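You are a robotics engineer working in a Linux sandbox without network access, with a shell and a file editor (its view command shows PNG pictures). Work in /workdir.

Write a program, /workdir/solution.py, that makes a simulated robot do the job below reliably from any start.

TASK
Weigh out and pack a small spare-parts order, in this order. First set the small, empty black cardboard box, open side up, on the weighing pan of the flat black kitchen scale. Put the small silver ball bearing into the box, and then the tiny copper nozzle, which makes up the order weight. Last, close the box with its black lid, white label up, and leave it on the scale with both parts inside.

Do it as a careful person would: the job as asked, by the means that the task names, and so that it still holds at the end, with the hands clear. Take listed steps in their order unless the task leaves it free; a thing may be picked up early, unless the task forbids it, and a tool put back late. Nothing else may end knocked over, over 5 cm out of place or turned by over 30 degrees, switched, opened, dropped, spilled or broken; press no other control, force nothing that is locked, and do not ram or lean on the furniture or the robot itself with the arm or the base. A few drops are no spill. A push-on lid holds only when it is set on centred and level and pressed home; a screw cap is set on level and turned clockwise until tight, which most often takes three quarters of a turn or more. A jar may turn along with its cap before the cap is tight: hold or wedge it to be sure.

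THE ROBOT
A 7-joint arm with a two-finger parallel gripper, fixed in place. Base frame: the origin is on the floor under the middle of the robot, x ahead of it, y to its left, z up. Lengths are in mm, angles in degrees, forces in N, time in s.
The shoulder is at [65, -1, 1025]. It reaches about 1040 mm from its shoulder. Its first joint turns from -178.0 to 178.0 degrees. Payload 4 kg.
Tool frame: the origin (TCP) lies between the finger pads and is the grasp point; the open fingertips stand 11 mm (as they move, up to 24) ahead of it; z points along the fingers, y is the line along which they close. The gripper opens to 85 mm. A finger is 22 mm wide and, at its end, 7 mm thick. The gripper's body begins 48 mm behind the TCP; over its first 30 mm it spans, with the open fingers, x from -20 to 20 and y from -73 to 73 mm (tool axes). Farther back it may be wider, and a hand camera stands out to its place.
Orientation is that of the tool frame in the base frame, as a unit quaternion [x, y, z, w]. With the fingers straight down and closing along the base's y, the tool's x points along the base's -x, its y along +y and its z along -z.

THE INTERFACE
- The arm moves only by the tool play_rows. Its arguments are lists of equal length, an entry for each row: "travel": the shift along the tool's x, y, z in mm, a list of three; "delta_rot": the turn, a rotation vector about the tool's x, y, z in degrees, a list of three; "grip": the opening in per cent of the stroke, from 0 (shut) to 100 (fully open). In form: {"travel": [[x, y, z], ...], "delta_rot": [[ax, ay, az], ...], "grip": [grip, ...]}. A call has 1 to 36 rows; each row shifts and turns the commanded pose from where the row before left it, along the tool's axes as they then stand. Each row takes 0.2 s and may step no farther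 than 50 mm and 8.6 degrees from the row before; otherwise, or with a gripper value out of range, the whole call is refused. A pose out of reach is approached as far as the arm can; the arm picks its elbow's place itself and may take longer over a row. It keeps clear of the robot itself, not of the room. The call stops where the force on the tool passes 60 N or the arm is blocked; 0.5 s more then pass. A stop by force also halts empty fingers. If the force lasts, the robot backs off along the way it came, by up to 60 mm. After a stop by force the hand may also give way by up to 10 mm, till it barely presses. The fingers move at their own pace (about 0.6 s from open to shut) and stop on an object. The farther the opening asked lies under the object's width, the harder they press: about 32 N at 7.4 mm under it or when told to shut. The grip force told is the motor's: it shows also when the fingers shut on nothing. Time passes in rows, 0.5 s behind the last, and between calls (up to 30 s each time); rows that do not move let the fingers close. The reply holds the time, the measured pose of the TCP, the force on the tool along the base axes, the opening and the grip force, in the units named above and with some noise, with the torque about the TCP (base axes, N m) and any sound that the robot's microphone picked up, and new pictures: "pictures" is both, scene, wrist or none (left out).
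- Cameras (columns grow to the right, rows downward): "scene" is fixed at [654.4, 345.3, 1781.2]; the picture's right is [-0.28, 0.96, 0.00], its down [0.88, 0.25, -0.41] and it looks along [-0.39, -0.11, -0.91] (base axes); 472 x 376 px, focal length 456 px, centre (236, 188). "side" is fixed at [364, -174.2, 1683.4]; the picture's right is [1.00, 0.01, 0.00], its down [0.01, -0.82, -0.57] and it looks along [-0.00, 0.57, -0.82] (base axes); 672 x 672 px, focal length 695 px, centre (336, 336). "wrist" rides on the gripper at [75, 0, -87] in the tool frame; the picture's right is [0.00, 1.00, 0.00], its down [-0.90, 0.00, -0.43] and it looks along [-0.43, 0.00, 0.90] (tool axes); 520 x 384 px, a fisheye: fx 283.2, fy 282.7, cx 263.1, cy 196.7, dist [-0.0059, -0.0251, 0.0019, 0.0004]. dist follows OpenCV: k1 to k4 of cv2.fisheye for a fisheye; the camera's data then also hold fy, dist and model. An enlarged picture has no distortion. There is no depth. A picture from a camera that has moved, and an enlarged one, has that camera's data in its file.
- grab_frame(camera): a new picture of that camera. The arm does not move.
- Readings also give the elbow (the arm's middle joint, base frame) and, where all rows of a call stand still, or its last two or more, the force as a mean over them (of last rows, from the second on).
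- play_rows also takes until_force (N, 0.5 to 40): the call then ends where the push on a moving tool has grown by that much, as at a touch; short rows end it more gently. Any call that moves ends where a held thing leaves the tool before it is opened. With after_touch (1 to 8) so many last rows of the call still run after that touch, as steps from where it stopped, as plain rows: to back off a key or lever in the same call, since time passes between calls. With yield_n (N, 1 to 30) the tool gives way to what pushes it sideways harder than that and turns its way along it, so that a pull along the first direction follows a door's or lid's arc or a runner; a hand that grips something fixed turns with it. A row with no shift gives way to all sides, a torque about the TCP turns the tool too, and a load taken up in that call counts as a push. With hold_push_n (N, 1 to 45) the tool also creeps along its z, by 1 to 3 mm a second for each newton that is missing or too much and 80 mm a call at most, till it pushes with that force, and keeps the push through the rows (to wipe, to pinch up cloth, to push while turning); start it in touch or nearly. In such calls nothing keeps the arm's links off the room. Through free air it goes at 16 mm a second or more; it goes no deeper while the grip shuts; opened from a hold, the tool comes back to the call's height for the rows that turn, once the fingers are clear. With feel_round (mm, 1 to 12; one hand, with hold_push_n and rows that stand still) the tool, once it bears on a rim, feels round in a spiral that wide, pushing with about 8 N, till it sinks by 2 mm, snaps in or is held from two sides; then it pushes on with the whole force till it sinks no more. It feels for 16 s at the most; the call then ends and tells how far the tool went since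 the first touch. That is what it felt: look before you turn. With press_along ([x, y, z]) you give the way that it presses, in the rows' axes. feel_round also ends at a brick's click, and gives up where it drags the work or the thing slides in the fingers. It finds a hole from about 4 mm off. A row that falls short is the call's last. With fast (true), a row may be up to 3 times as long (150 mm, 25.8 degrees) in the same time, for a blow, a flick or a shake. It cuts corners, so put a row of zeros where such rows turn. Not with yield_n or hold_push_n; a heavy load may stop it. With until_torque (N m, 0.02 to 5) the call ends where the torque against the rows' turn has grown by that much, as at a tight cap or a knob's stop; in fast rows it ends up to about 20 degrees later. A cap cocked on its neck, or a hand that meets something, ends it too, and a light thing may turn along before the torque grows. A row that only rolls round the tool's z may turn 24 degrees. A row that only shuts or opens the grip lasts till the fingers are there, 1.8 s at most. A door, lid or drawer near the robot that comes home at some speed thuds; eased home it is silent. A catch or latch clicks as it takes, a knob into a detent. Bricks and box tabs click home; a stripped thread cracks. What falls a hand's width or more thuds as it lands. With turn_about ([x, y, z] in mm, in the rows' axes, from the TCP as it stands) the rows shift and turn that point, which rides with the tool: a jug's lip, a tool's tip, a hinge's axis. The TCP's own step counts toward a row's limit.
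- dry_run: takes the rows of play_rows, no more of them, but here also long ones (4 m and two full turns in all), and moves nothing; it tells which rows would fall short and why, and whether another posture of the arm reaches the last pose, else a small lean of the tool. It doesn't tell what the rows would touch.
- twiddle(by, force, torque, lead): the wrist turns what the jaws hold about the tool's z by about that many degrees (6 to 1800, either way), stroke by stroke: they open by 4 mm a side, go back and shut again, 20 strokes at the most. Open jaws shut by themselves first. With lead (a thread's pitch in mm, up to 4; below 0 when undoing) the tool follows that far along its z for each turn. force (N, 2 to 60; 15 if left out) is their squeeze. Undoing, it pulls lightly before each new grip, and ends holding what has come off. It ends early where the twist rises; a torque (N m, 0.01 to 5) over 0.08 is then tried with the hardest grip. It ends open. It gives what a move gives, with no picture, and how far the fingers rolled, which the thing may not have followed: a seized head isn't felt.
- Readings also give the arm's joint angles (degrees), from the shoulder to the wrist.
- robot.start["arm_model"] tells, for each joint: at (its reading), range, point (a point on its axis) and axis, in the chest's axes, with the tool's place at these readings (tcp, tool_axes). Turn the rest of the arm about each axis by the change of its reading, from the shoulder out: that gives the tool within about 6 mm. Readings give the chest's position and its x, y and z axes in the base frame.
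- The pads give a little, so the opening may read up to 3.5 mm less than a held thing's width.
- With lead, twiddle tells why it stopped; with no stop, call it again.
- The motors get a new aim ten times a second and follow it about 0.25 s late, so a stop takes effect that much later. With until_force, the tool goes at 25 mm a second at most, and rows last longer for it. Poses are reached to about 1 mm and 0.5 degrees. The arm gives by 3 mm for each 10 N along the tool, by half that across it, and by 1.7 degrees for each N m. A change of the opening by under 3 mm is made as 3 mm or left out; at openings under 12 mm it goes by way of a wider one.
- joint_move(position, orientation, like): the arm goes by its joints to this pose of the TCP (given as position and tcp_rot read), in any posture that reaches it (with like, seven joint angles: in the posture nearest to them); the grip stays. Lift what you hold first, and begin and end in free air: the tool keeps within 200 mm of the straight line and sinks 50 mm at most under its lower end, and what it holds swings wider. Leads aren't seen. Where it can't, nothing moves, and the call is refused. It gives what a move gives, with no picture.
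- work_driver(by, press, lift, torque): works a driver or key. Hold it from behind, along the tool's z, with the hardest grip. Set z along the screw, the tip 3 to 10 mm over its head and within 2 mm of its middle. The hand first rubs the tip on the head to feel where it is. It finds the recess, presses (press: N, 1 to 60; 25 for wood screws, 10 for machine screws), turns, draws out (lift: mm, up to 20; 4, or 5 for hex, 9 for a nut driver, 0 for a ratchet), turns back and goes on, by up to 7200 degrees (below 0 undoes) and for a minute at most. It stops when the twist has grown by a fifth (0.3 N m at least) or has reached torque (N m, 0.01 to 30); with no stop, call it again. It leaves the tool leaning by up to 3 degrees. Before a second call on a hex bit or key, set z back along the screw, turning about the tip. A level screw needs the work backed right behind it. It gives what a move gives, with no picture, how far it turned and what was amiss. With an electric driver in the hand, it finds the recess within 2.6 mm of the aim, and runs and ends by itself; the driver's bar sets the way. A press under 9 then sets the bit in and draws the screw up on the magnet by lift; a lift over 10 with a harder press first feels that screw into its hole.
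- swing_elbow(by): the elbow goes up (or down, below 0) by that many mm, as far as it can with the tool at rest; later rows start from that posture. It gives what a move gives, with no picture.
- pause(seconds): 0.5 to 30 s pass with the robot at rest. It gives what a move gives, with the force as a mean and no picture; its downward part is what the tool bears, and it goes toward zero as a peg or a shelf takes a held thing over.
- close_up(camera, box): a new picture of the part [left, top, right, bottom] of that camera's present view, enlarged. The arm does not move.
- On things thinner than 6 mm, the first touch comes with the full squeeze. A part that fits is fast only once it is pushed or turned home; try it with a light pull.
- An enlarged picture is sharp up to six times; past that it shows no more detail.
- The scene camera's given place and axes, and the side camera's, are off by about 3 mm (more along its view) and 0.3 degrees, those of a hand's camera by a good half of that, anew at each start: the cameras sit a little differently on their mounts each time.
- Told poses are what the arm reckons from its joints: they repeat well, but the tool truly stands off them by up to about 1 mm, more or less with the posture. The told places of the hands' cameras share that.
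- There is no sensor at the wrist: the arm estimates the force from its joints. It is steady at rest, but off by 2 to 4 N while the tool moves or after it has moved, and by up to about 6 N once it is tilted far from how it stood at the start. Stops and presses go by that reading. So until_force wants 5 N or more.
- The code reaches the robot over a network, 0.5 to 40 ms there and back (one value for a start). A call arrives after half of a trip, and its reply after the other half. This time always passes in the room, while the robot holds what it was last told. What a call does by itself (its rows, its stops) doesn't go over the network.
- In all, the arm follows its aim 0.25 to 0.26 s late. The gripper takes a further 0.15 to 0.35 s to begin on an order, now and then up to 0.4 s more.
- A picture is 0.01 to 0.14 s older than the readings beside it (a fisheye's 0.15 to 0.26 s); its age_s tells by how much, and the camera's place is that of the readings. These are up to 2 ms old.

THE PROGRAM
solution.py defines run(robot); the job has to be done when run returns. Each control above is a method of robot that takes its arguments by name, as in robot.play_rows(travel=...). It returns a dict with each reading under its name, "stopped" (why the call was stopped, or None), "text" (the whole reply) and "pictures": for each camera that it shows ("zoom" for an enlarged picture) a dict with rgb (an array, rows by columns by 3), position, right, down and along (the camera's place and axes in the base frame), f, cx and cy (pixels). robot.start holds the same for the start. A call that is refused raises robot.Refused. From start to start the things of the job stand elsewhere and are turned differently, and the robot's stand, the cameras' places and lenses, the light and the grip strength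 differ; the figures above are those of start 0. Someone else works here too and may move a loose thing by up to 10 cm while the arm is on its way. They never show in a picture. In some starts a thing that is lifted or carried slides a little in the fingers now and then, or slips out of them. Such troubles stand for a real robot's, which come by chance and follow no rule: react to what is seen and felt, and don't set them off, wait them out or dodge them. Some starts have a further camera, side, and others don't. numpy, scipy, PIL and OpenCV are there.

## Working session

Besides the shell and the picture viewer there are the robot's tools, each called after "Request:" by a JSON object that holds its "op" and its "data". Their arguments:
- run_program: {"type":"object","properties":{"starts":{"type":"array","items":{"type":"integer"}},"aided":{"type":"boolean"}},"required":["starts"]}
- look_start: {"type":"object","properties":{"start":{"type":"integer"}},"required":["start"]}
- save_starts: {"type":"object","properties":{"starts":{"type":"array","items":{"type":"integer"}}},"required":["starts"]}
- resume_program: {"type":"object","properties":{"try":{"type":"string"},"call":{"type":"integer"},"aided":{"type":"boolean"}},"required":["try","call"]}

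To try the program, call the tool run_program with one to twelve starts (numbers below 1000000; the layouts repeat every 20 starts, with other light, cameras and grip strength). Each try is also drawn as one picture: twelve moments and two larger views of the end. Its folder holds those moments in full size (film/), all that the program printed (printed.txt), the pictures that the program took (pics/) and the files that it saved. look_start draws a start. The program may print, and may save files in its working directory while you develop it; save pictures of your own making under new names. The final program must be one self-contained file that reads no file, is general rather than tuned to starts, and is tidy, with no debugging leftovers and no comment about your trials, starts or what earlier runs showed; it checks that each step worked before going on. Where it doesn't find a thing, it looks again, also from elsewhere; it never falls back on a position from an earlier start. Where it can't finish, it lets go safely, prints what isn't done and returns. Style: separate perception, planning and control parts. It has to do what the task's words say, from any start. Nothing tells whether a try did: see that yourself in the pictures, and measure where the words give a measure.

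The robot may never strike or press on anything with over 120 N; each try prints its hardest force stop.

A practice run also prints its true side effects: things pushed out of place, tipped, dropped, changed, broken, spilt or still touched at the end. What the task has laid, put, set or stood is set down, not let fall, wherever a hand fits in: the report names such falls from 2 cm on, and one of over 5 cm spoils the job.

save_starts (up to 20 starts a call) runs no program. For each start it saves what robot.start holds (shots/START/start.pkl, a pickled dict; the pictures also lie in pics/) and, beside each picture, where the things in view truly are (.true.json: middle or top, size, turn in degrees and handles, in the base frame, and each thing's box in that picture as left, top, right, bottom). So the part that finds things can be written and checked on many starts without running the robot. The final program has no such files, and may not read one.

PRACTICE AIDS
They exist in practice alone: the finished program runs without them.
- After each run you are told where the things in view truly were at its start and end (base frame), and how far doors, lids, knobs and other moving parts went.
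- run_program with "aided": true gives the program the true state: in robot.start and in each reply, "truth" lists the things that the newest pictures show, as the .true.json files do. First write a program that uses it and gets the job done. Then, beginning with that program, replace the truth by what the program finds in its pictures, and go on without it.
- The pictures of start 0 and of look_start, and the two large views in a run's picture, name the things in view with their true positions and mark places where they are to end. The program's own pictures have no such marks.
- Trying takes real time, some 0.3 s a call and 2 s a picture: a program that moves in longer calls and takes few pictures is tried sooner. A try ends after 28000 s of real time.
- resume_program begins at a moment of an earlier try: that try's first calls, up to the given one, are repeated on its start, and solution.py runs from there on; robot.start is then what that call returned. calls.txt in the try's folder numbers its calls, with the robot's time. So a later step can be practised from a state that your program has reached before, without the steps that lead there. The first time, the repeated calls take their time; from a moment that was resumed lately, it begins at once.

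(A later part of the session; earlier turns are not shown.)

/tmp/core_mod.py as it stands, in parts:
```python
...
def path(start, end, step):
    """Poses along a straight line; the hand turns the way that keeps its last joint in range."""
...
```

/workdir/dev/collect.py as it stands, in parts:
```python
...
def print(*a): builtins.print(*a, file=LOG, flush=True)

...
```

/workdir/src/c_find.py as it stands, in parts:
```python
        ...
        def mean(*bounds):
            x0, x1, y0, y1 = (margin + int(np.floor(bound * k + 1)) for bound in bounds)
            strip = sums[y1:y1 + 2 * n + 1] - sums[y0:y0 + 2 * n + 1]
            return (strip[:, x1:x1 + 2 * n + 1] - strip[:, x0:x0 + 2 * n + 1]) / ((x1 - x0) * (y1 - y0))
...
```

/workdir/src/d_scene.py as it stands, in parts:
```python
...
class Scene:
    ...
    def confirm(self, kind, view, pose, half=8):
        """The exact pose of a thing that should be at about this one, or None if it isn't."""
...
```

Request:
{"op": "run_program", "data": {"starts": [500,501,502,503,504,505,506,507,508,509,510,511], "aided": true}}

```text
start 500: the program ran to its end; ended at 165 s after 125 calls; force stops 0; side effects: none; picture: runs/032_start500/film.png
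truly, at the start (base frame, mm): nozzle box middle [331.0, 342.0, 887.0], turned -33.0 degrees; kitchen scale pan top [409.0, 508.0, 898.0], turned -45.0 degrees; ball bearing middle [581.0, 101.0, 883.0], turned -64.0 degrees; copper nozzle middle [605.0, 152.0, 886.0], turned -85.0 degrees; nozzle box lid middle [536.0, 200.0, 886.0], turned 132.0 degrees
truly, at the end (base frame, mm): nozzle box middle [409.0, 513.0, 905.0], turned 45.0 degrees; kitchen scale pan top [409.0, 508.0, 898.0], turned -45.0 degrees; ball bearing middle [410.0, 506.0, 903.0], turned 55.0 degrees; copper nozzle middle [417.0, 524.0, 906.0], turned -51.0 degrees; nozzle box lid middle [409.0, 512.0, 908.0], turned -135.0 degrees; kitchen scale middle [396.0, 495.0, 889.0], turned -45.0 degrees; kitchen scale tare button middle [374.0, 395.0, 899.0], slid to -0.0 (shut 0.0, open 2.0); frame corner screw middle [317.0, 702.0, 902.0], turned to 0.0 degrees (shut 0.0, open 1440.0); frame corner middle [354.0, 708.0, 889.0], turned -45.0 degrees; steel parts dish middle [686.0, 495.0, 901.0], turned -45.0 degrees; orange test cube middle [664.0, 644.0, 890.0], turned 5.0 degrees; white test cube middle [705.0, 621.0, 890.0], turned -20.0 degrees; blue test cube middle [724.0, 580.0, 890.0], turned -45.0 degrees; glass wash jar middle [226.0, 820.0, 925.0], turned -45.0 degrees; filament dryer dial middle [476.0, 873.0, 923.0], turned to 0.0 degrees (shut 0.0, open 180.0); spares case latch middle [768.0, 301.0, 965.0], slid to 0.0 (shut 0.0, open 26.0)
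truly, parts that move: kitchen scale tare button slides from 0 (shut) to 2 (open) mm: -0 at the start, -0 to -0 on the way, -0 at the end; spares case latch slides from 0 (shut) to 26 (open) mm: 0 at the start, 0 to 0 on the way, 0 at the end; spares case lid turns from 0 (shut) to 96 (open) degrees: -0 at the start, -0 to -0 on the way, -0 at the end; frame corner screw turns from 0 (shut) to 1440 (open) degrees: 0 at the start, 0 to 0 on the way, 0 at the end; filament dryer dial turns from 0 (shut) to 180 (open) degrees: 0 at the start, 0 to 0 on the way, 0 at the end; printer door turns from 0 (shut) to 100 (open) degrees: 57.1 at the start, 57.1 to 57.1 on the way, 57.1 at the end
Done: the box stands closed on the scale with the bearing and the nozzle in it.

start 501: the program ran to its end; ended at 192 s after 166 calls; force stops 0; side effects: none; picture: runs/032_start501/film.png
truly, at the start (base frame, mm): nozzle box middle [477.0, 169.0, 887.0], turned -19.0 degrees; kitchen scale pan top [444.0, 472.0, 898.0], turned -45.0 degrees; ball bearing middle [622.0, 144.0, 883.0], turned -8.0 degrees; copper nozzle middle [550.0, 231.0, 886.0], turned -136.0 degrees; nozzle box lid middle [369.0, 276.0, 886.0], turned 32.0 degrees; kitchen scale tare button middle [409.0, 360.0, 899.0], slid to -0.0 (shut 0.0, open 2.0); kitchen scale middle [431.0, 460.0, 889.0], turned -45.0 degrees
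truly, at the end (base frame, mm): nozzle box middle [445.0, 478.0, 905.0], turned 45.0 degrees; kitchen scale pan top [444.0, 472.0, 898.0], turned -45.0 degrees; ball bearing middle [446.0, 473.0, 903.0], turned 91.0 degrees; copper nozzle middle [451.0, 488.0, 906.0], turned -134.0 degrees; nozzle box lid middle [445.0, 479.0, 908.0], turned 45.0 degrees; kitchen scale middle [431.0, 460.0, 889.0], turned -45.0 degrees; kitchen scale tare button middle [409.0, 360.0, 899.0], slid to -0.0 (shut 0.0, open 2.0); frame corner screw middle [352.0, 666.0, 902.0], turned to 0.0 degrees (shut 0.0, open 1440.0); frame corner middle [390.0, 673.0, 889.0], turned -45.0 degrees; steel parts dish middle [721.0, 460.0, 901.0], turned -45.0 degrees; orange test cube middle [700.0, 608.0, 890.0], turned 5.0 degrees; white test cube middle [741.0, 585.0, 890.0], turned -20.0 degrees; blue test cube middle [759.0, 544.0, 890.0], turned -45.0 degrees; glass wash jar middle [262.0, 785.0, 925.0], turned -45.0 degrees; filament dryer dial middle [512.0, 837.0, 923.0], turned to 0.0 degrees (shut 0.0, open 180.0); spares case latch middle [803.0, 266.0, 965.0], slid to 0.0 (shut 0.0, open 26.0)
truly, parts that move: kitchen scale tare button slides from 0 (shut) to 2 (open) mm: -0 at the start, -0 to -0 on the way, -0 at the end; spares case latch slides from 0 (shut) to 26 (open) mm: 0 at the start, 0 to 0 on the way, 0 at the end; spares case lid turns from 0 (shut) to 96 (open) degrees: -0 at the start, -0 to -0 on the way, -0 at the end; frame corner screw turns from 0 (shut) to 1440 (open) degrees: 0 at the start, 0 to 0 on the way, 0 at the end; filament dryer dial turns from 0 (shut) to 180 (open) degrees: 0 at the start, 0 to 0 on the way, 0 at the end; printer door turns from 0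 (shut) to 100 (open) degrees: 57.1 at the start, 57.1 to 57.1 on the way, 57.1 at the end
Trying again: the bearing has moved.
Trying again: the thing slipped out of the fingers.
Done: the box stands closed on the scale with the bearing and the nozzle in it.

start 502: the program ran to its end; ended at 181 s after 150 calls; force stops 0; side effects: none; picture: runs/032_start502/film.png
truly, at the start (base frame, mm): nozzle box middle [543.0, 83.0, 887.0], turned -39.0 degrees; kitchen scale pan top [409.0, 437.0, 898.0], turned -45.0 degrees; ball bearing middle [605.0, 322.0, 883.0], turned 165.0 degrees; copper nozzle middle [245.0, 334.0, 886.0], turned -156.0 degrees; nozzle box lid middle [409.0, 164.0, 886.0], turned 74.0 degrees; kitchen scale tare button middle [374.0, 325.0, 899.0], slid to -0.0 (shut 0.0, open 2.0); kitchen scale middle [396.0, 424.0, 889.0], turned -45.0 degrees
truly, at the end (base frame, mm): nozzle box middle [407.0, 444.0, 905.0], turned 46.0 degrees; kitchen scale pan top [409.0, 437.0, 898.0], turned -45.0 degrees; ball bearing middle [407.0, 438.0, 903.0], turned -73.0 degrees; copper nozzle middle [415.0, 455.0, 906.0], turned 165.0 degrees; nozzle box lid middle [407.0, 444.0, 908.0], turned 45.0 degrees; kitchen scale middle [396.0, 424.0, 889.0], turned -45.0 degrees; kitchen scale tare button middle [374.0, 325.0, 899.0], slid to -0.0 (shut 0.0, open 2.0); frame corner screw middle [317.0, 631.0, 902.0], turned to 0.0 degrees (shut 0.0, open 1440.0); frame corner middle [354.0, 637.0, 889.0], turned -45.0 degrees; steel parts dish middle [686.0, 424.0, 901.0], turned -45.0 degrees; orange test cube middle [665.0, 573.0, 890.0], turned 5.0 degrees; white test cube middle [706.0, 550.0, 890.0], turned -20.0 degrees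; blue test cube middle [724.0, 509.0, 890.0], turned -45.0 degrees; glass wash jar middle [226.0, 750.0, 925.0], turned -45.0 degrees; filament dryer dial middle [477.0, 802.0, 923.0], turned to 0.0 degrees (shut 0.0, open 180.0); spares case latch middle [768.0, 230.0, 965.0], slid to 0.0 (shut 0.0, open 26.0)
truly, parts that move: kitchen scale tare button slides from 0 (shut) to 2 (open) mm: -0 at the start, -0 to -0 on the way, -0 at the end; spares case latch slides from 0 (shut) to 26 (open) mm: 0 at the start, 0 to 0 on the way, 0 at the end; spares case lid turns from 0 (shut) to 96 (open) degrees: -0 at the start, -0 to -0 on the way, -0 at the end; frame corner screw turns from 0 (shut) to 1440 (open) degrees: 0 at the start, 0 to 0 on the way, 0 at the end; filament dryer dial turns from 0 (shut) to 180 (open) degrees: 0 at the start, 0 to 0 on the way, 0 at the end
Trying again: the thing slipped out of the fingers.
Done: the box stands closed on the scale with the bearing and the nozzle in it.

start 503: the program ran to its end; ended at 265 s after 225 calls; force stops 0; side effects: none; picture: runs/032_start503/film.png
truly, at the start (base frame, mm): nozzle box middle [486.0, 372.0, 887.0], turned 155.0 degrees; kitchen scale pan top [444.0, 543.0, 898.0], turned -45.0 degrees; ball bearing middle [515.0, 310.0, 883.0], turned -47.0 degrees; copper nozzle middle [558.0, 501.0, 886.0], turned -29.0 degrees; nozzle box lid middle [616.0, 256.0, 886.0], turned 81.0 degrees; kitchen scale tare button middle [409.0, 431.0, 899.0], slid to -0.0 (shut 0.0, open 2.0); kitchen scale middle [431.0, 531.0, 889.0], turned -45.0 degrees
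truly, at the end (base frame, mm): nozzle box middle [440.0, 554.0, 905.0], turned -138.0 degrees; kitchen scale pan top [444.0, 543.0, 898.0], turned -45.0 degrees; ball bearing middle [440.0, 548.0, 903.0], turned 54.0 degrees; copper nozzle middle [449.0, 565.0, 906.0], turned -27.0 degrees; nozzle box lid middle [441.0, 555.0, 908.0], turned 42.0 degrees; kitchen scale middle [431.0, 531.0, 889.0], turned -45.0 degrees; kitchen scale tare button middle [409.0, 431.0, 899.0], slid to -0.0 (shut 0.0, open 2.0); frame corner screw middle [352.0, 737.0, 902.0], turned to 0.0 degrees (shut 0.0, open 1440.0); frame corner middle [389.0, 744.0, 889.0], turned -45.0 degrees; steel parts dish middle [721.0, 531.0, 901.0], turned -45.0 degrees; orange test cube middle [700.0, 679.0, 890.0], turned 5.0 degrees; white test cube middle [741.0, 656.0, 890.0], turned -20.0 degrees; blue test cube middle [759.0, 615.0, 890.0], turned -45.0 degrees; glass wash jar middle [261.0, 856.0, 925.0], turned -45.0 degrees; filament dryer dial middle [512.0, 908.0, 923.0], turned to 0.0 degrees (shut 0.0, open 180.0); filament dryer cord middle [684.0, 813.0, 891.0]
truly, parts that move: kitchen scale tare button slides from 0 (shut) to 2 (open) mm: -0 at the start, -0 to -0 on the way, -0 at the end; spares case lid turns from 0 (shut) to 96 (open) degrees: -0 at the start, -0 to -0 on the way, -0 at the end; spares case latch slides from 0 (shut) to 26 (open) mm: 0 at the start, 0 to 0 on the way, 0 at the end; frame corner screw turns from 0 (shut) to 1440 (open) degrees: 0 at the start, 0 to 0 on the way, 0 at the end; filament dryer dial turns from 0 (shut) to 180 (open) degrees: 0 at the start, 0 to 0 on the way, 0 at the end; top bench drawer unit drawer slides from 0 (shut) to 455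 (open) mm: 0 at the start, 0 to 0 on the way, 0 at the end
Trying again: the thing slipped out of the fingers.
Trying again: the arm fell short.
While putting it aside: the arm fell short.
Trying again: the lid didn't go on.
Done: the box stands closed on the scale with the bearing and the nozzle in it.

start 504: the program ran to its end; ended at 156 s after 127 calls; force stops 0; side effects: none; picture: runs/032_start504/film.png
truly, at the start (base frame, mm): nozzle box middle [641.0, 82.0, 887.0], turned 173.0 degrees; kitchen scale pan top [444.0, 473.0, 898.0], turned -45.0 degrees; ball bearing middle [525.0, 359.0, 883.0], turned 149.0 degrees; copper nozzle middle [438.0, 284.0, 886.0], turned 18.0 degrees; nozzle box lid middle [620.0, 352.0, 886.0], turned -37.0 degrees; kitchen scale tare button middle [409.0, 360.0, 899.0], slid to -0.0 (shut 0.0, open 2.0); kitchen scale middle [431.0, 460.0, 889.0], turned -45.0 degrees; frame corner screw middle [352.0, 666.0, 902.0], turned to 0.0 degrees (shut 0.0, open 1440.0); frame corner middle [390.0, 673.0, 889.0], turned -45.0 degrees
truly, at the end (base frame, mm): nozzle box middle [442.0, 478.0, 905.0], turned -136.0 degrees; kitchen scale pan top [444.0, 473.0, 898.0], turned -45.0 degrees; ball bearing middle [444.0, 473.0, 903.0], turned -125.0 degrees; copper nozzle middle [450.0, 489.0, 906.0], turned 18.0 degrees; nozzle box lid middle [442.0, 478.0, 908.0], turned 45.0 degrees; kitchen scale middle [431.0, 460.0, 889.0], turned -45.0 degrees; kitchen scale tare button middle [409.0, 360.0, 899.0], slid to -0.0 (shut 0.0, open 2.0); frame corner screw middle [352.0, 666.0, 902.0], turned to 0.0 degrees (shut 0.0, open 1440.0); frame corner middle [390.0, 673.0, 889.0], turned -45.0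 degrees; steel parts dish middle [721.0, 460.0, 901.0], turned -45.0 degrees; orange test cube middle [700.0, 608.0, 890.0], turned 5.0 degrees; white test cube middle [741.0, 586.0, 890.0], turned -20.0 degrees; blue test cube middle [759.0, 545.0, 890.0], turned -45.0 degrees; glass wash jar middle [261.0, 785.0, 925.0], turned -45.0 degrees; filament dryer dial middle [512.0, 837.0, 923.0], turned to 0.0 degrees (shut 0.0, open 180.0); spares case latch middle [803.0, 266.0, 965.0], slid to 0.0 (shut 0.0, open 26.0)
truly, parts that move: kitchen scale tare button slides from 0 (shut) to 2 (open) mm: -0 at the start, -0 to -0 on the way, -0 at the end; frame corner screw turns from 0 (shut) to 1440 (open) degrees: 0 at the start, 0 to 0 on the way, 0 at the end; spares case latch slides from 0 (shut) to 26 (open) mm: 0 at the start, 0 to 0 on the way, 0 at the end; spares case lid turns from 0 (shut) to 96 (open) degrees: -0 at the start, -0 to -0 on the way, -0 at the end; filament dryer dial turns from 0 (shut) to 180 (open) degrees: 0 at the start, 0 to 0 on the way, 0 at the end
Done: the box stands closed on the scale with the bearing and the nozzle in it.

start 505: the program ran to its end; ended at 159 s after 130 calls; force stops 0; side effects: none; picture: runs/032_start505/film.png
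truly, at the start (base frame, mm): nozzle box middle [571.0, 445.0, 887.0], turned 61.0 degrees; kitchen scale pan top [409.0, 508.0, 898.0], turned -45.0 degrees; ball bearing middle [404.0, 312.0, 883.0], turned -51.0 degrees; copper nozzle middle [556.0, 147.0, 886.0], turned -97.0 degrees; nozzle box lid middle [477.0, 202.0, 886.0], turned 71.0 degrees; kitchen scale tare button middle [374.0, 395.0, 899.0], slid to -0.0 (shut 0.0, open 2.0); kitchen scale middle [396.0, 495.0, 889.0], turned -45.0 degrees
truly, at the end (base frame, mm): nozzle box middle [407.0, 511.0, 905.0], turned 45.0 degrees; kitchen scale pan top [409.0, 508.0, 898.0], turned -45.0 degrees; ball bearing middle [409.0, 505.0, 903.0], turned 36.0 degrees; copper nozzle middle [416.0, 521.0, 906.0], turned -75.0 degrees; nozzle box lid middle [407.0, 511.0, 908.0], turned 45.0 degrees; kitchen scale middle [396.0, 495.0, 889.0], turned -45.0 degrees; kitchen scale tare button middle [374.0, 395.0, 899.0], slid to -0.0 (shut 0.0, open 2.0); frame corner screw middle [317.0, 701.0, 902.0], turned to 0.0 degrees (shut 0.0, open 1440.0); frame corner middle [354.0, 708.0, 889.0], turned -45.0 degrees; steel parts dish middle [686.0, 495.0, 901.0], turned -45.0 degrees; orange test cube middle [665.0, 643.0, 890.0], turned 5.0 degrees; white test cube middle [706.0, 621.0, 890.0], turned -20.0 degrees; blue test cube middle [724.0, 580.0, 890.0], turned -45.0 degrees; glass wash jar middle [226.0, 820.0, 925.0], turned -45.0 degrees; filament dryer dial middle [477.0, 873.0, 923.0], turned to 0.0 degrees (shut 0.0, open 180.0); spares case latch middle [768.0, 301.0, 965.0], slid to 0.0 (shut 0.0, open 26.0)
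truly, parts that move: kitchen scale tare button slides from 0 (shut) to 2 (open) mm: -0 at the start, -0 to -0 on the way, -0 at the end; spares case latch slides from 0 (shut) to 26 (open) mm: 0 at the start, 0 to 0 on the way, 0 at the end; spares case lid turns from 0 (shut) to 96 (open) degrees: -0 at the start, -0 to -0 on the way, -0 at the end; frame corner screw turns from 0 (shut) to 1440 (open) degrees: 0 at the start, 0 to 0 on the way, 0 at the end; filament dryer dial turns from 0 (shut) to 180 (open) degrees: 0 at the start, 0 to 0 on the way, 0 at the end
Done: the box stands closed on the scale with the bearing and the nozzle in it.

start 506: the program ran to its end; ended at 203 s after 162 calls; force stops 0; side effects: none; picture: runs/032_start506/film.png
truly, at the start (base frame, mm): nozzle box middle [554.0, 210.0, 887.0], turned 22.0 degrees; kitchen scale pan top [409.0, 508.0, 898.0], turned -45.0 degrees; ball bearing middle [761.0, 121.0, 883.0], turned 15.0 degrees; copper nozzle middle [636.0, 207.0, 886.0], turned 133.0 degrees; nozzle box lid middle [433.0, 359.0, 886.0], turned 41.0 degrees
truly, at the end (base frame, mm): nozzle box middle [406.0, 514.0, 905.0], turned 45.0 degrees; kitchen scale pan top [409.0, 508.0, 898.0], turned -45.0 degrees; ball bearing middle [408.0, 508.0, 903.0], turned 139.0 degrees; copper nozzle middle [412.0, 526.0, 903.0], turned -48.0 degrees; nozzle box lid middle [406.0, 515.0, 908.0], turned 45.0 degrees; kitchen scale middle [396.0, 495.0, 889.0], turned -45.0 degrees; kitchen scale tare button middle [374.0, 395.0, 899.0], slid to -0.0 (shut 0.0, open 2.0); frame corner screw middle [317.0, 702.0, 902.0], turned to 0.0 degrees (shut 0.0, open 1440.0); frame corner middle [354.0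, 708.0, 889.0], turned -45.0 degrees; steel parts dish middle [686.0, 495.0, 901.0], turned -45.0 degrees; orange test cube middle [664.0, 644.0, 890.0], turned 5.0 degrees; white test cube middle [705.0, 621.0, 890.0], turned -20.0 degrees; blue test cube middle [724.0, 580.0, 890.0], turned -45.0 degrees; glass wash jar middle [226.0, 820.0, 925.0], turned -45.0 degrees; filament dryer dial middle [476.0, 873.0, 923.0], turned to 0.0 degrees (shut 0.0, open 180.0); spares case latch middle [768.0, 301.0, 965.0], slid to 0.0 (shut 0.0, open 26.0)
truly, parts that move: kitchen scale tare button slides from 0 (shut) to 2 (open) mm: -0 at the start, -0 to -0 on the way, -0 at the end; spares case latch slides from 0 (shut) to 26 (open) mm: 0 at the start, 0 to 0 on the way, 0 at the end; spares case lid turns from 0 (shut) to 96 (open) degrees: -0 at the start, -0 to -0 on the way, -0 at the end; frame corner screw turns from 0 (shut) to 1440 (open) degrees: 0 at the start, 0 to 0 on the way, 0 at the end; filament dryer dial turns from 0 (shut) to 180 (open) degrees: 0 at the start, 0 to 0 on the way, 0 at the end; printer door turns from 0 (shut) to 100 (open) degrees: 57.1 at the start, 57.1 to 57.1 on the way, 57.1 at the end; printer menu dial turns from 0 (shut) to 240 (open) degrees: 0 at the start, 0 to 0 on the way, 0 at the end
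Trying again: the thing slipped out of the fingers.
Trying again: the thing slipped out of the fingers.
Done: the box stands closed on the scale with the bearing and the nozzle in it.

start 507: the program ran to its end; ended at 160 s after 128 calls; force stops 0; side effects: none; picture: runs/032_start507/film.png
truly, at the start (base frame, mm): nozzle box middle [610.0, 457.0, 887.0], turned 167.0 degrees; kitchen scale pan top [444.0, 543.0, 898.0], turned -45.0 degrees; ball bearing middle [684.0, 169.0, 883.0], turned -69.0 degrees; copper nozzle middle [624.0, 334.0, 886.0], turned 78.0 degrees; nozzle box lid middle [402.0, 313.0, 886.0], turned 7.0 degrees; kitchen scale tare button middle [409.0, 431.0, 899.0], slid to -0.0 (shut 0.0, open 2.0); kitchen scale middle [431.0, 530.0, 889.0], turned -45.0 degrees
truly, at the end (base frame, mm): nozzle box middle [440.0, 546.0, 905.0], turned -135.0 degrees; kitchen scale pan top [444.0, 543.0, 898.0], turned -45.0 degrees; ball bearing middle [441.0, 540.0, 903.0], turned 53.0 degrees; copper nozzle middle [449.0, 557.0, 906.0], turned 108.0 degrees; nozzle box lid middle [440.0, 546.0, 908.0], turned 45.0 degrees; kitchen scale middle [431.0, 530.0, 889.0], turned -45.0 degrees; kitchen scale tare button middle [409.0, 431.0, 899.0], slid to -0.0 (shut 0.0, open 2.0); frame corner screw middle [352.0, 737.0, 902.0], turned to 0.0 degrees (shut 0.0, open 1440.0); frame corner middle [390.0, 743.0, 889.0], turned -45.0 degrees; steel parts dish middle [721.0, 530.0, 901.0], turned -45.0 degrees; orange test cube middle [700.0, 679.0, 890.0], turned 5.0 degrees; white test cube middle [741.0, 656.0, 890.0], turned -20.0 degrees; blue test cube middle [759.0, 615.0, 890.0], turned -45.0 degrees; glass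 wash jar middle [262.0, 856.0, 925.0], turned -45.0 degrees; filament dryer dial middle [512.0, 908.0, 923.0], turned to 0.0 degrees (shut 0.0, open 180.0); spares case latch middle [803.0, 336.0, 965.0], slid to 0.0 (shut 0.0, open 26.0)
truly, parts that move: kitchen scale tare button slides from 0 (shut) to 2 (open) mm: -0 at the start, -0 to -0 on the way, -0 at the end; spares case latch slides from 0 (shut) to 26 (open) mm: 0 at the start, 0 to 0 on the way, 0 at the end; spares case lid turns from 0 (shut) to 96 (open) degrees: -0 at the start, -0 to -0 on the way, -0 at the end; frame corner screw turns from 0 (shut) to 1440 (open) degrees: 0 at the start, 0 to 0 on the way, 0 at the end; filament dryer dial turns from 0 (shut) to 180 (open) degrees: 0 at the start, 0 to 0 on the way, 0 at the end; printer door turns from 0 (shut) to 100 (open) degrees: 57.1 at the start, 57.1 to 57.1 on the way, 57.1 at the end
Done: the box stands closed on the scale with the bearing and the nozzle in it.

start 508: the program ran to its end; ended at 245 s after 205 calls; force stops 0; side effects: none; picture: runs/032_start508/film.png
truly, at the start (base frame, mm): nozzle box middle [497.0, 91.0, 887.0], turned -137.0 degrees; kitchen scale pan top [373.0, 472.0, 898.0], turned -45.0 degrees; ball bearing middle [542.0, 253.0, 883.0], turned 99.0 degrees; copper nozzle middle [568.0, 160.0, 886.0], turned 166.0 degrees; nozzle box lid middle [709.0, 127.0, 886.0], turned 150.0 degrees; kitchen scale tare button middle [339.0, 360.0, 899.0], slid to -0.0 (shut 0.0, open 2.0)
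truly, at the end (base frame, mm): nozzle box middle [372.0, 477.0, 905.0], turned -135.0 degrees; kitchen scale pan top [373.0, 473.0, 898.0], turned -45.0 degrees; ball bearing middle [374.0, 472.0, 903.0], turned -157.0 degrees; copper nozzle middle [381.0, 487.0, 903.0], turned 130.0 degrees; nozzle box lid middle [372.0, 477.0, 908.0], turned -135.0 degrees; kitchen scale middle [360.0, 460.0, 889.0], turned -45.0 degrees; kitchen scale tare button middle [339.0, 360.0, 899.0], slid to -0.0 (shut 0.0, open 2.0); frame corner screw middle [281.0, 666.0, 902.0], turned to 0.0 degrees (shut 0.0, open 1440.0); frame corner middle [319.0, 673.0, 889.0], turned -45.0 degrees; steel parts dish middle [650.0, 460.0, 901.0], turned -45.0 degrees; orange test cube middle [629.0, 608.0, 890.0], turned 5.0 degrees; white test cube middle [670.0, 586.0, 890.0], turned -20.0 degrees; blue test cube middle [689.0, 545.0, 890.0], turned -45.0 degrees; glass wash jar middle [191.0, 785.0, 925.0], turned -45.0 degrees; filament dryer dial middle [441.0, 837.0, 923.0], turned to 0.0 degrees (shut 0.0, open 180.0); spares case latch middle [733.0, 266.0, 965.0], slid to 0.0 (shut 0.0, open 26.0)
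truly, parts that move: kitchen scale tare button slides from 0 (shut) to 2 (open) mm: -0 at the start, -0 to -0 on the way, -0 at the end; spares case latch slides from 0 (shut) to 26 (open) mm: 0 at the start, 0 to 0 on the way, 0 at the end; spares case lid turns from 0 (shut) to 96 (open) degrees: -0 at the start, -0 to -0 on the way, -0 at the end; frame corner screw turns from 0 (shut) to 1440 (open) degrees: 0 at the start, 0 to 0 on the way, 0 at the end; printer door turns from 0 (shut) to 100 (open) degrees: 57.1 at the start, 57.1 to 57.1 on the way, 57.1 at the end; filament dryer dial turns from 0 (shut) to 180 (open) degrees: 0 at the start, 0 to 0 on the way, 0 at the end
Trying again: the box has moved.
Trying again: the thing slipped out of the fingers.
Trying again: the fingers met something on the way to the nozzle.
Trying again: the fingers met something on the way to the nozzle.
Trying again: the fingers met something on the way to the nozzle.
Done: the box stands closed on the scale with the bearing and the nozzle in it.

start 509: the program ran to its end; ended at 163 s after 125 calls; force stops 0; side effects: none; picture: runs/032_start509/film.png
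truly, at the start (base frame, mm): nozzle box middle [579.0, 364.0, 887.0], turned -157.0 degrees; kitchen scale pan top [444.0, 472.0, 898.0], turned -45.0 degrees; ball bearing middle [702.0, 59.0, 883.0], turned -5.0 degrees; copper nozzle middle [430.0, 269.0, 886.0], turned -13.0 degrees; nozzle box lid middle [631.0, 82.0, 886.0], turned -124.0 degrees
truly, at the end (base frame, mm): nozzle box middle [441.0, 476.0, 905.0], turned -135.0 degrees; kitchen scale pan top [444.0, 472.0, 898.0], turned -45.0 degrees; ball bearing middle [442.0, 472.0, 903.0], turned 128.0 degrees; copper nozzle middle [450.0, 487.0, 906.0], turned -15.0 degrees; nozzle box lid middle [442.0, 476.0, 908.0], turned -135.0 degrees; kitchen scale middle [431.0, 460.0, 889.0], turned -45.0 degrees; kitchen scale tare button middle [409.0, 360.0, 899.0], slid to -0.0 (shut 0.0, open 2.0); frame corner screw middle [352.0, 666.0, 902.0], turned to 0.0 degrees (shut 0.0, open 1440.0); frame corner middle [390.0, 673.0, 889.0], turned -45.0 degrees; steel parts dish middle [721.0, 460.0, 901.0], turned -45.0 degrees; orange test cube middle [700.0, 608.0, 890.0], turned 5.0 degrees; white test cube middle [741.0, 585.0, 890.0], turned -20.0 degrees; blue test cube middle [759.0, 544.0, 890.0], turned -45.0 degrees; glass wash jar middle [262.0, 785.0, 925.0], turned -45.0 degrees; filament dryer dial middle [512.0, 837.0, 923.0], turned to 0.0 degrees (shut 0.0, open 180.0); spares case latch middle [803.0, 266.0, 965.0], slid to 0.0 (shut 0.0, open 26.0)
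truly, parts that move: kitchen scale tare button slides from 0 (shut) to 2 (open) mm: -0 at the start, -0 to -0 on the way, -0 at the end; spares case latch slides from 0 (shut) to 26 (open) mm: 0 at the start, 0 to 0 on the way, 0 at the end; spares case lid turns from 0 (shut) to 96 (open) degrees: -0 at the start, -0 to -0 on the way, -0 at the end; frame corner screw turns from 0 (shut) to 1440 (open) degrees: 0 at the start, 0 to 0 on the way, 0 at the end; printer door turns from 0 (shut) to 100 (open) degrees: 57.1 at the start, 57.1 to 57.1 on the way, 57.1 at the end; filament dryer dial turns from 0 (shut) to 180 (open) degrees: 0 at the start, 0 to 0 on the way, 0 at the end
Done: the box stands closed on the scale with the bearing and the nozzle in it.

start 510: the program ran to its end; ended at 177 s after 142 calls; force stops 0; side effects: none; picture: runs/032_start510/film.png
truly, at the start (base frame, mm): nozzle box middle [424.0, 234.0, 887.0], turned 158.0 degrees; kitchen scale pan top [409.0, 508.0, 898.0], turned -45.0 degrees; ball bearing middle [574.0, 137.0, 883.0], turned 143.0 degrees; copper nozzle middle [578.0, 279.0, 886.0], turned -49.0 degrees; nozzle box lid middle [346.0, 332.0, 886.0], turned 144.0 degrees; kitchen scale tare button middle [374.0, 395.0, 899.0], slid to -0.0 (shut 0.0, open 2.0)
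truly, at the end (base frame, mm): nozzle box middle [408.0, 514.0, 905.0], turned -136.0 degrees; kitchen scale pan top [409.0, 508.0, 898.0], turned -45.0 degrees; ball bearing middle [409.0, 508.0, 903.0], turned -97.0 degrees; copper nozzle middle [417.0, 525.0, 906.0], turned -16.0 degrees; nozzle box lid middle [409.0, 514.0, 908.0], turned -136.0 degrees; kitchen scale middle [396.0, 495.0, 889.0], turned -45.0 degrees; kitchen scale tare button middle [374.0, 395.0, 899.0], slid to -0.0 (shut 0.0, open 2.0); frame corner screw middle [317.0, 702.0, 902.0], turned to 0.0 degrees (shut 0.0, open 1440.0); frame corner middle [354.0, 708.0, 889.0], turned -45.0 degrees; steel parts dish middle [686.0, 495.0, 901.0], turned -45.0 degrees; orange test cube middle [664.0, 644.0, 890.0], turned 5.0 degrees; white test cube middle [705.0, 621.0, 890.0], turned -20.0 degrees; blue test cube middle [724.0, 580.0, 890.0], turned -45.0 degrees; glass wash jar middle [226.0, 820.0, 925.0], turned -45.0 degrees; filament dryer dial middle [476.0, 873.0, 923.0], turned to 0.0 degrees (shut 0.0, open 180.0); spares case latch middle [768.0, 301.0, 965.0], slid to 0.0 (shut 0.0, open 26.0)
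truly, parts that move: kitchen scale tare button slides from 0 (shut) to 2 (open) mm: -0 at the start, -0 to -0 on the way, -0 at the end; spares case latch slides from 0 (shut) to 26 (open) mm: 0 at the start, 0 to 0 on the way, 0 at the end; spares case lid turns from 0 (shut) to 96 (open) degrees: -0 at the start, -0 to -0 on the way, -0 at the end; frame corner screw turns from 0 (shut) to 1440 (open) degrees: 0 at the start, 0 to 0 on the way, 0 at the end; filament dryer dial turns from 0 (shut) to 180 (open) degrees: 0 at the start, 0 to 0 on the way, 0 at the end
Trying again: the box has moved.
Done: the box stands closed on the scale with the bearing and the nozzle in it.

start 511: the program ran to its end; ended at 157 s after 126 calls; force stops 0; side effects: none; picture: runs/032_start511/film.png
truly, at the start (base frame, mm): nozzle box middle [586.0, 282.0, 887.0], turned -180.0 degrees; kitchen scale pan top [408.0, 579.0, 898.0], turned -45.0 degrees; ball bearing middle [647.0, 316.0, 883.0], turned 146.0 degrees; copper nozzle middle [239.0, 475.0, 886.0], turned -58.0 degrees; nozzle box lid middle [635.0, 211.0, 886.0], turned -151.0 degrees; kitchen scale tare button middle [374.0, 466.0, 899.0], slid to -0.0 (shut 0.0, open 2.0); kitchen scale middle [396.0, 566.0, 889.0], turned -45.0 degrees
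truly, at the end (base frame, mm): nozzle box middle [407.0, 584.0, 905.0], turned -135.0 degrees; kitchen scale pan top [408.0, 579.0, 898.0], turned -45.0 degrees; ball bearing middle [409.0, 579.0, 903.0], turned -109.0 degrees; copper nozzle middle [417.0, 596.0, 906.0], turned -75.0 degrees; nozzle box lid middle [408.0, 584.0, 908.0], turned -135.0 degrees; kitchen scale middle [396.0, 566.0, 889.0], turned -45.0 degrees; kitchen scale tare button middle [374.0, 466.0, 899.0], slid to -0.0 (shut 0.0, open 2.0); frame corner screw middle [316.0, 772.0, 902.0], turned to 0.0 degrees (shut 0.0, open 1440.0); frame corner middle [354.0, 779.0, 889.0], turned -45.0 degrees; steel parts dish middle [686.0, 566.0, 901.0], turned -45.0 degrees; orange test cube middle [664.0, 714.0, 890.0], turned 5.0 degrees; white test cube middle [705.0, 692.0, 890.0], turned -20.0 degrees; blue test cube middle [724.0, 651.0, 890.0], turned -45.0 degrees; glass wash jar middle [226.0, 891.0, 925.0], turned -45.0 degrees; filament dryer dial middle [476.0, 943.0, 923.0], turned to 0.0 degrees (shut 0.0, open 180.0); spares case latch middle [768.0, 372.0, 965.0], slid to 0.0 (shut 0.0, open 26.0)
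truly, parts that move: kitchen scale tare button slides from 0 (shut) to 2 (open) mm: -0 at the start, -0 to -0 on the way, -0 at the end; spares case latch slides from 0 (shut) to 26 (open) mm: 0 at the start, 0 to 0 on the way, 0 at the end; spares case lid turns from 0 (shut) to 96 (open) degrees: -0 at the start, -0 to -0 on the way, -0 at the end; frame corner screw turns from 0 (shut) to 1440 (open) degrees: 0 at the start, 0 to 0 on the way, 0 at the end; filament dryer dial turns from 0 (shut) to 180 (open) degrees: 0 at the start, 0 to 0 on the way, 0 at the end
Done: the box stands closed on the scale with the bearing and the nozzle in it.
```

```bash
cd /workdir; n=$(grep -n -m1 "RAISED Setback the arm fell short" runs/032_start503/log.txt | cut -d: -f1); sed -n "$((n-14)),$((n+12))p" runs/032_start503/log.txt | cut -c1-200; echo; grep -n "^is_closed\|^pick\|^lid_on_box\|^measure_lid" runs/032_start503/log.txt | cut -c1-190
```

```text
   #135 play_ n4 [543.4 398.2 944.1 y79.9 t0.3] w43.9/14.7 F[0.0, -1.3, 0.1] j3=-18.8 j4=49.5 t160.1  
plan_detour([542.8 398.2 919.5] [394.8 496.3 919.5]  arr(551, 551)) -> [455.8 491.9 919.5] 0.0s
   #136 play_ n6 [456.6 491.9 944.6 y79.9 t0.3] w43.9/14.5 F[1.1, -1.9, -0.3] j3=-18.4 j4=47.5 t162.1  
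   #137 play_ n6 [395.2 496.4 945.6 y44.6 t0.2] w43.9/14.7 F[1.7, -1.3, 0.3] j3=-11.3 j4=59.0 t163.8  
confirm( box V51 [441.2 541.8 895.5 y44.5 t0.0] 30) -> [440.5 540.1 891.6 y44.4 t0.0] 1.0s TRUE [443.0, 542.0, 905.0] y-136.0 t0 foot898.0
contents( V51) -> {bearing[440.8 534.1 893.6 y44.4 t0.0],nozzle[449.0 552.4 893.6 y135.7 t0.0]} 0.0s
bring_to_box( plan) -> True 1.2s TRUE [443.0, 542.0, 905.0] y-136.0 t0 foot898.0
measure_lid() -> [394.8 496.1 921.0 y44.5 t0.1] 0.0s TRUE [396.0, 497.0, 929.0] y45.0 t0 foot923.0
   #140 play_ n4 [442.9 531.3 947.8 y43.6 t13.0] w43.9/14.5 F[0.1, -0.4, -0.5] j3=-15.4 j4=57.7 t166.4  
measure_lid() -> [442.0 536.5 923.8 y43.6 t12.9] 0.0s TRUE [443.0, 535.0, 932.0] y43.0 t13 foot918.0
   #142 play_ n2 [442.7 531.5 944.6 y43.6 t13.0] w43.9/15.1 F[0.0, -1.2, 1.8] j3=-15.4 j4=58.0 t167.3  
   #143 play_ n2 [441.4 531.8 944.2 y43.6 t13.0] w43.9/14.2 F[0.2, -0.1, 0.6] j3=-15.4 j4=58.3 t168.3  
   #144 play_ n18 [441.2 545.1 935.0 y44.5 t0.7] w44.3/15.2 F[-0.2, -3.1, 11.3] j3=-9.9 j4=36.7 t172.4  
   #145 play_ n2 [440.5 544.8 936.4 y44.5 t0.3] w43.9/15.4 F[-0.4, -0.4, -0.3] j3=-9.8 j4=35.9 t173.4  
put_aside() RAISED Setback the arm fell short
   #146 play_ n1 [440.6 544.8 936.6 y44.5 t0.3] w50.4/0.0 F[-0.5, -0.5, -0.2] j3=-9.8 j4=35.9 t174.7  
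   #147 play_ n4 [440.3 545.6 978.5 y44.5 t0.3] w50.4/0.0 F[-0.3, -1.0, 0.4] j3=-9.6 j4=27.4 t176.0  
let_go() -> None 0.1s
   #148 play_ n6 [423.6 515.7 951.1 y54.6 t25.6] w85.3/0.0 F[-0.4, 1.1, 1.5] j3=-15.4 j4=86.4 t177.8  
find( lid V54 [440.5 540.1 891.6] 35) -> 1.00[441.0 545.2 905.0 y42.6 t16.3] 1.1s TRUE [443.0, 544.0, 913.0] y43.0 t17 foot901.0
lid_on_box() -> [441.0 545.2 905.0 y42.6 t16.3] 1.1s TRUE [443.0, 544.0, 913.0] y43.0 t17 foot901.0
is_closed([441.0 545.2 905.0 y42.6 t16.3] [440.5 540.1 891.6 y44.4 t0.0]) -> False 0.0s
next_step() -> close_box 1.1s
   #150 play_ n3 [422.9 521.1 1027.2 y55.0 t25.4] w85.3/0.1 F[0.2, -0.8, 0.6] j3=-17.6 j4=77.3 t180.0  
find( lid V55 [441.  545.2 905. ] 16 True) -> 0.78[443.2 542.7 896.1 y40.0 t0.0] 0.0s TRUE [443.0, 544.0, 913.0] y43.0 t17 foot901.0
find( lid V56 [443.2 542.7 896.1] 12) -> 1.00[440.6 544.8 905.1 y42.6 t16.3] 0.8s TRUE [443.0, 544.0, 913.0] y43.0 t17 foot901.0
locate( lid) -> ([440.6 544.8 905.1 y42.6 t16.3],V55) 0.9s TRUE [443.0, 544.0, 913.0] y43.0 t17 foot901.0

47:pick( box ([442.1 543.0 908.4 y45.0 t0.0],[442.1 543.0 908.4 y-135.0 t0.0])) -> None 1.3s TRUE [486.0, 371.0, 888.0] y155.0 t0 foot880.0
86:pick( bearing) -> None 3.1s TRUE [515.0, 310.0, 884.0] y-47.0 t0 foot880.0
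129:pick( nozzle) -> None 0.8s TRUE [559.0, 501.0, 886.0] y-29.0 t1 foot880.0
168:pick( lid ([441.2 541.6 919.3 y44.5 t0.0],[441.2 541.6 919.3 y-135.5 t0.0])) -> None 0.4s TRUE [616.0, 256.0, 887.0] y82.0 t0 foot880.0
178:lid_on_box() -> None 0.9s TRUE [544.0, 398.0, 886.0] y80.0 t0 foot880.0
202:pick( lid ([441.2 541.8 919.5 y44.5 t0.0],[441.2 541.8 919.5 y-135.5 t0.0])) -> None 0.8s TRUE [544.0, 398.0, 886.0] y80.0 t0 foot880.0
210:measure_lid() -> [394.8 496.1 921.0 y44.5 t0.1] 0.0s TRUE [396.0, 497.0, 929.0] y45.0 t0 foot923.0
212:measure_lid() -> [442.0 536.5 923.8 y43.6 t12.9] 0.0s TRUE [443.0, 535.0, 932.0] y43.0 t13 foot918.0
223:lid_on_box() -> [441.0 545.2 905.0 y42.6 t16.3] 1.1s TRUE [443.0, 544.0, 913.0] y43.0 t17 foot901.0
224:is_closed([441.0 545.2 905.0 y42.6 t16.3] [440.5 540.1 891.6 y44.4 t0.0]) -> False 0.0s
240:pick( lid ([440.5 540.1 915.6 y44.4 t0.0],[440.5 540.1 915.6 y-135.6 t0.0])) -> None 1.1s TRUE [443.0, 544.0, 913.0] y43.0 t17 foot900.0
250:measure_lid() -> [389.2 501.9 915.5 y42.8 t2.4] 0.0s TRUE [390.0, 503.0, 924.0] y43.0 t2 foot916.0
252:measure_lid() -> [439.3 540.5 922.6 y42.1 t12.7] 0.0s TRUE [441.0, 539.0, 931.0] y42.0 t13 foot917.0
258:measure_lid() -> [440.1 550.7 900.6 y42.3 t0.7] 0.0s TRUE [441.0, 551.0, 908.0] y42.0 t1 foot902.0
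259:is_closed([440.1 550.7 900.6 y42.3 t0.7] [439.3 544.6 891.7 y42.5 t0.0]) -> False 0.0s
282:lid_on_box() -> None 1.0s TRUE [328.0, 651.0, 886.0] y0.0 t0 foot880.0
302:pick( lid ([438.7 550.0 919.5 y42.3 t0.0],[438.7 550.0 919.5 y-137.7 t0.0])) -> None 0.4s TRUE [328.0, 652.0, 886.0] y0.0 t0 foot880.0
310:measure_lid() -> [391.0 506.0 921.7 y42.1 t0.6] 0.0s TRUE [392.0, 506.0, 930.0] y42.0 t0 foot923.0
312:measure_lid() -> [440.0 546.2 928.3 y41.6 t12.7] 0.0s TRUE [441.0, 545.0, 936.0] y42.0 t13 foot922.0
318:measure_lid() -> [440.5 555.5 900.2 y42.3 t0.3] 0.0s TRUE [442.0, 556.0, 908.0] y42.0 t0 foot902.0
319:is_closed([440.5 555.5 900.2 y42.3 t0.3] [439.4 549.3 896.0 y42.3 t0.0]) -> True 0.0s
325:lid_on_box() -> [439.9 554.7 900.2 y42.2 t0.4] 0.2s TRUE [441.0, 555.0, 908.0] y42.0 t0 foot902.0
326:is_closed([439.9 554.7 900.2 y42.2 t0.4] [439.4 549.3 896.0 y42.3 t0.0]) -> True 0.0s
```

```bash
cd /workdir; grep -n -B1 "^pick( nozzle\|^plan_grip(nozzle" runs/032_start508/log.txt | cut -c1-100,150-330 | grep -v "^--"
```

```text
138-is_lying(V36 (880.23,0.34,0.13) [568.7 160.1 880.2 y-150.5 t0.0]) -> False 0.0s
139:plan_grip(nozzle [568.7 160.1 880.2 y-150.5 t0.0] arr(253, 3) 880.23 () False ()) -> grip[4.8 -1 886.0] y166.0 t0 foot880.0
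147-   #95 play_ n1 [564.6 158.9 907.7 y14.6 t0.4] w8.1/21.9 F[-0.3, -0.7, -0.2] j3=-6.3 j4=80.6 t12
148:pick( nozzle) -> None 0.8s TRUE [568.0, 160.0, 886.0] y166.0 t0 foot880.0
172-is_lying(V45 (880.23,0.34,0.13) [366.8 329.8 880.2 y-174.9 t0.0]) -> True 0.0s
173:plan_grip(nozzle [366.8 329.8 880.2 y-174.9 t0.0] arr(1426, 3) 880.23 () True ()) -> grip[-7.0 083.0] y-92.0 t86 foot878.0
179-   #116 play_ n5 [372.7 332.1 922.2 y-175.1 t0.3] w20.4/0.1 F[0.9, -0.3, -1.3] j3=-39.0 j4=94.5 anged by 
180:pick( nozzle) RAISED Setback the fingers met something on the way to the nozzle TRUE [367.0, 329
194-is_lying(V52 (880.23,0.34,0.13) [367.4 329.6 880.2 y-175.8 t0.0]) -> True 0.0s
195:plan_grip(nozzle [367.4 329.6 880.2 y-175.8 t0.0] arr(1419, 3) 880.23 () True ([372.8 331.0 904..0]w8.0 0.2s TRUE [367.0, 329.0, 883.0] y-92.0 t86 foot878.0
200-   #130 play_ n5 [368.8 329.9 922.0 y4.0 t0.3] w19.5/0.0 F[0.0, -1.6, 0.3] j3=-3.9 j4=96.2 t157. by 
201:pick( nozzle) RAISED Setback the fingers met something on the way to the nozzle TRUE [367.0, 329
215-is_lying(V59 (880.23,0.34,0.13) [367.5 329.6 880.2 y-176.2 t0.0]) -> True 0.0s
216:plan_grip(nozzle [367.5 329.6 880.2 y-176.2 t0.0] arr(1417, 3) 880.23 () True ([372.8 331.0 904.> grip[5.0 -0.0 24.6 y180.0 t0.0]w8.0 0.2s TRUE [367.0, 329.0, 883.0] y-92.0 t86 foot878.0
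220-   #143 play_ n5 [363.9 329.8 922.0 y4.2 t0.6] w19.5/0.1 F[-1.2, -1.0, 0.8] j3=-7.2 j4=97.4 t170d by 
221:pick( nozzle) RAISED Setback the fingers met something on the way to the nozzle TRUE [367.0, 329
235-is_lying(V66 (880.23,0.34,0.13) [367.5 329.6 880.2 y-176.6 t0.0]) -> True 0.0s
236:plan_grip(nozzle [367.5 329.6 880.2 y-176.6 t0.0] arr(1416, 3) 880.23 () True ([372.8 331.0 904.3.2 329.2 904.8 y3.8 t0.0])) -> grip[-3.5 3.5 24.6 y-45.0 t0.0]w8.0 0.2s TRUE [367.0, 329.0, 883.0] y-92.0 t86 foot878.0
243-   #159 play_ n1 [370.7 326.2 904.8 y138.1 t0.3] w11.7/18.6 F[-0.5, -1.6, -1.7] j3=-29.6 j4=96.7
244:pick( nozzle) -> None 0.5s TRUE [367.0, 330.0, 884.0] y-94.0 t84 foot878.0
```

```bash
cd /workdir; grep -n "def fit_box" -A14 src/c_find.py; grep -n "def fit_edges" -A42 src/*.py | cut -d- -f3- | cut -c1-125; grep -n "def slid" -A6 src/b_view.py
cat > dev/t_bz.py <<'E'
import sys,glob,re,os,numpy as np
np.set_printoptions(precision=1,suppress=True,linewidth=200)
R=[]
for d in sorted(sum((glob.glob(f'/workdir/runs/{p}*') for p in sys.argv[1:]),[])):
    if not os.path.exists(d+'/log.txt'): continue
    L=open(d+'/log.txt').read().split('\n')
    import pickle
    C=[c for c in pickle.load(open(d+'/scene_calls.pkl','rb')) if c['name']=='confirm']
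    k=-1
    for i,l in enumerate(L):
        if l.startswith('confirm('): k+=1
        a=re.match(r'confirm\( box V(\d+) .* 30\) -> \[(\S+) (\S+) (\S+) .*TRUE \[(\S+), (\S+), (\S+)\]',l)
        if a and i+3<len(L):
            b=re.match(r'measure_lid\(\) -> \[(\S+) (\S+) (\S+) y\S+ t(\S+)\].*TRUE \[(\S+), (\S+), (\S+)\]',L[i+3])
            if b and float(b[4])<2:
                g=np.array(a.groups()[1:],float); h=np.array(b.groups(),float)
                eb=g[:3]-[g[3],g[4],898]; el=h[:3]-(h[4:]-[0,0,6.5]); ep=C[k]['bench'][0]-880
                R.append((os.path.basename(d),a[1],*(eb-el),ep-el[2]))
A=np.array([r[2:] for r in R]); print(len(A),'box-lid xyz, pan-lid z: mean',A.mean(0),'sd',A.std(0),'max',abs(A).max(0))
for r in R:
    if abs(r[4])>2.2 or abs(r[5])>2.2 or np.hypot(r[2],r[3])>2.2: print(r[0],r[1],np.array(r[2:]))
E
python3 dev/t_bz.py 023 024 027 030 031 032
```

```text
195:def fit_box(view, guess):
196-    """The rim's two edges are easily taken for one another, so the fit is tried a wall's width aside too."""
197-    edges = pieces(outline(BOX, BOX[2]), 0) + pieces(outline(BOX, BOX[2], WALL), 0)
198-    tilt = 3 if guess.tilt > 5 else 0
199-
200-    def best_from(poses):
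201-        fits = [fit_edges(view, edges, pose, (2, 2, 1.5, tilt, tilt, 3), (1.0, 0.6, 0.4)) for pose in poses]
202-        return best_of(Sighting(np.tanh(steps / 0.15).mean(), pose) for pose, steps in fits)
203-
204-    first = best_from([guess @ level(0, 0, 0, yaw) for yaw in (-3, 0, 3)]).pose
205-    rim = first(BOX[2] * UP)
206-    again = first.shifted(view.slid(rim, guess(BOX[2] * UP)[2]) - rim)
207-    return best_from([first] + [again @ level(x, y, 0) for x in (-WALL, 0, WALL) for y in (-WALL, 0, WALL)])
208-
209-
src/b_view.py:53:def fit_edges(view, edges, pose, slack, reaches=(2.0, 1.0, 0.6, 0.4), squash=(0, 0, 0)):
    """Moves a model's edges onto those in the picture, searching ever less far from them.

    slack is the doubt about the pose's three shifts and three turns, in its own axes, and
    squash that about its size along them. Returns the fitted pose and, for each edge, the
    step in brightness that was found on it.
    """
    a, b, sign = (np.array(column, float) for column in zip(*edges))
    middle, slack = (a + b) / 2, np.array(slack, float)
    offsets = np.linspace(-3, 3, 61)

    def moved(x):
        return pose @ Pose(x[:3] * slack[:3], turn(x[3:6] * slack[3:]) * (1 + x[6] * np.array(squash)))

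    x, rows = np.zeros(7), np.arange(len(a))
    for reach in reaches:
        now = moved(x)
        k = view.resolution(now(middle.mean(0)))
        pa, pb = view.project(now(a)), view.project(now(b))
        left = (pb - pa)[:, ::-1] * [1, -1] / np.linalg.norm(pb - pa, axis=1)[:, None]
        along = pa[:, None] + (pb - pa)[:, None] * np.linspace(0.05, 0.95, 15)[:, None]
        spots = along[:, :, None] + left[:, None, None] * (offsets * reach * k)[:, None]
        spots = spots.reshape(-1, len(offsets), 2).astype(np.float32)
        shade = cv2.remap(view.grey, spots, None, cv2.INTER_LINEAR, borderMode=cv2.BORDER_REPLICATE)
        profile = np.sqrt(np.exp(shade).reshape(len(a), -1, len(offsets)).mean(1))
        blur = max(0.8 / k, 0.15 * reach) / (0.1 * reach)
        step = ndimage.gaussian_filter1d(profile, blur, order=1, mode="nearest") * blur * 2.5
        step = np.where(sign[:, None] == 0, abs(step), step * sign[:, None])
        crest = (step > np.roll(step, 1, 1)) & (step >= np.roll(step, -1, 1)) & (step > 0)
        best = np.argmax(crest * step * np.exp(-offsets ** 2 / 2), axis=1).clip(1, len(offsets) - 2)
        before, peak, after = (step[rows, best + i] for i in (-1, 0, 1))
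        fine = (before - after) / np.minimum(2 * (before - 2 * peak + after), -1e-9)
        found = (offsets[best] + 0.1 * fine.clip(-1, 1)) * reach
        strength = peak * crest[rows, best]
        origin = view.project(now(middle))

        def miss(x):
            return np.sum((view.project(moved(x)(middle)) - origin) * left, axis=1) / k - found

        for _ in range(4):
            error = miss(x)
            J = np.array([miss(x + 0.01 * unit) - error for unit in np.eye(7)]).T / 0.01
            weight = np.minimum(strength, 1.0) / (1 + (2 * error / reach) ** 2) / (0.3 * reach) ** 2
24:    def slid(self, point, z):
25-        """The point at a height that shows at the same place in the picture as another."""
26-        ray = point - self.camera.p
27-        return self.camera.p + ray * (z - self.camera.p[2]) / ray[2]
28-
29-    def middle(self, z):
30-        """The point at a height that shows in the middle of the picture."""
108 box-lid xyz, pan-lid z: mean [-0.2 -0.1 -0.4 -0.4] sd [0.5 0.5 0.8 0.7] max [1.3 1.3 4.9 2.5]
024_start130 47 [ 0.7  0.1 -4.1 -0.5]
027_start310 52 [-0.3 -0.8 -0.4 -2.3]
027_start310 72 [ 0.2 -0.5 -0.7 -2.3]
027_start310 82 [ 0.1 -0.5 -0.5 -2.5]
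027_start310 92 [-0.7 -0.1 -0.3 -2.3]
032_start503 51 [-1.3 -1.  -4.9 -0.4]
```

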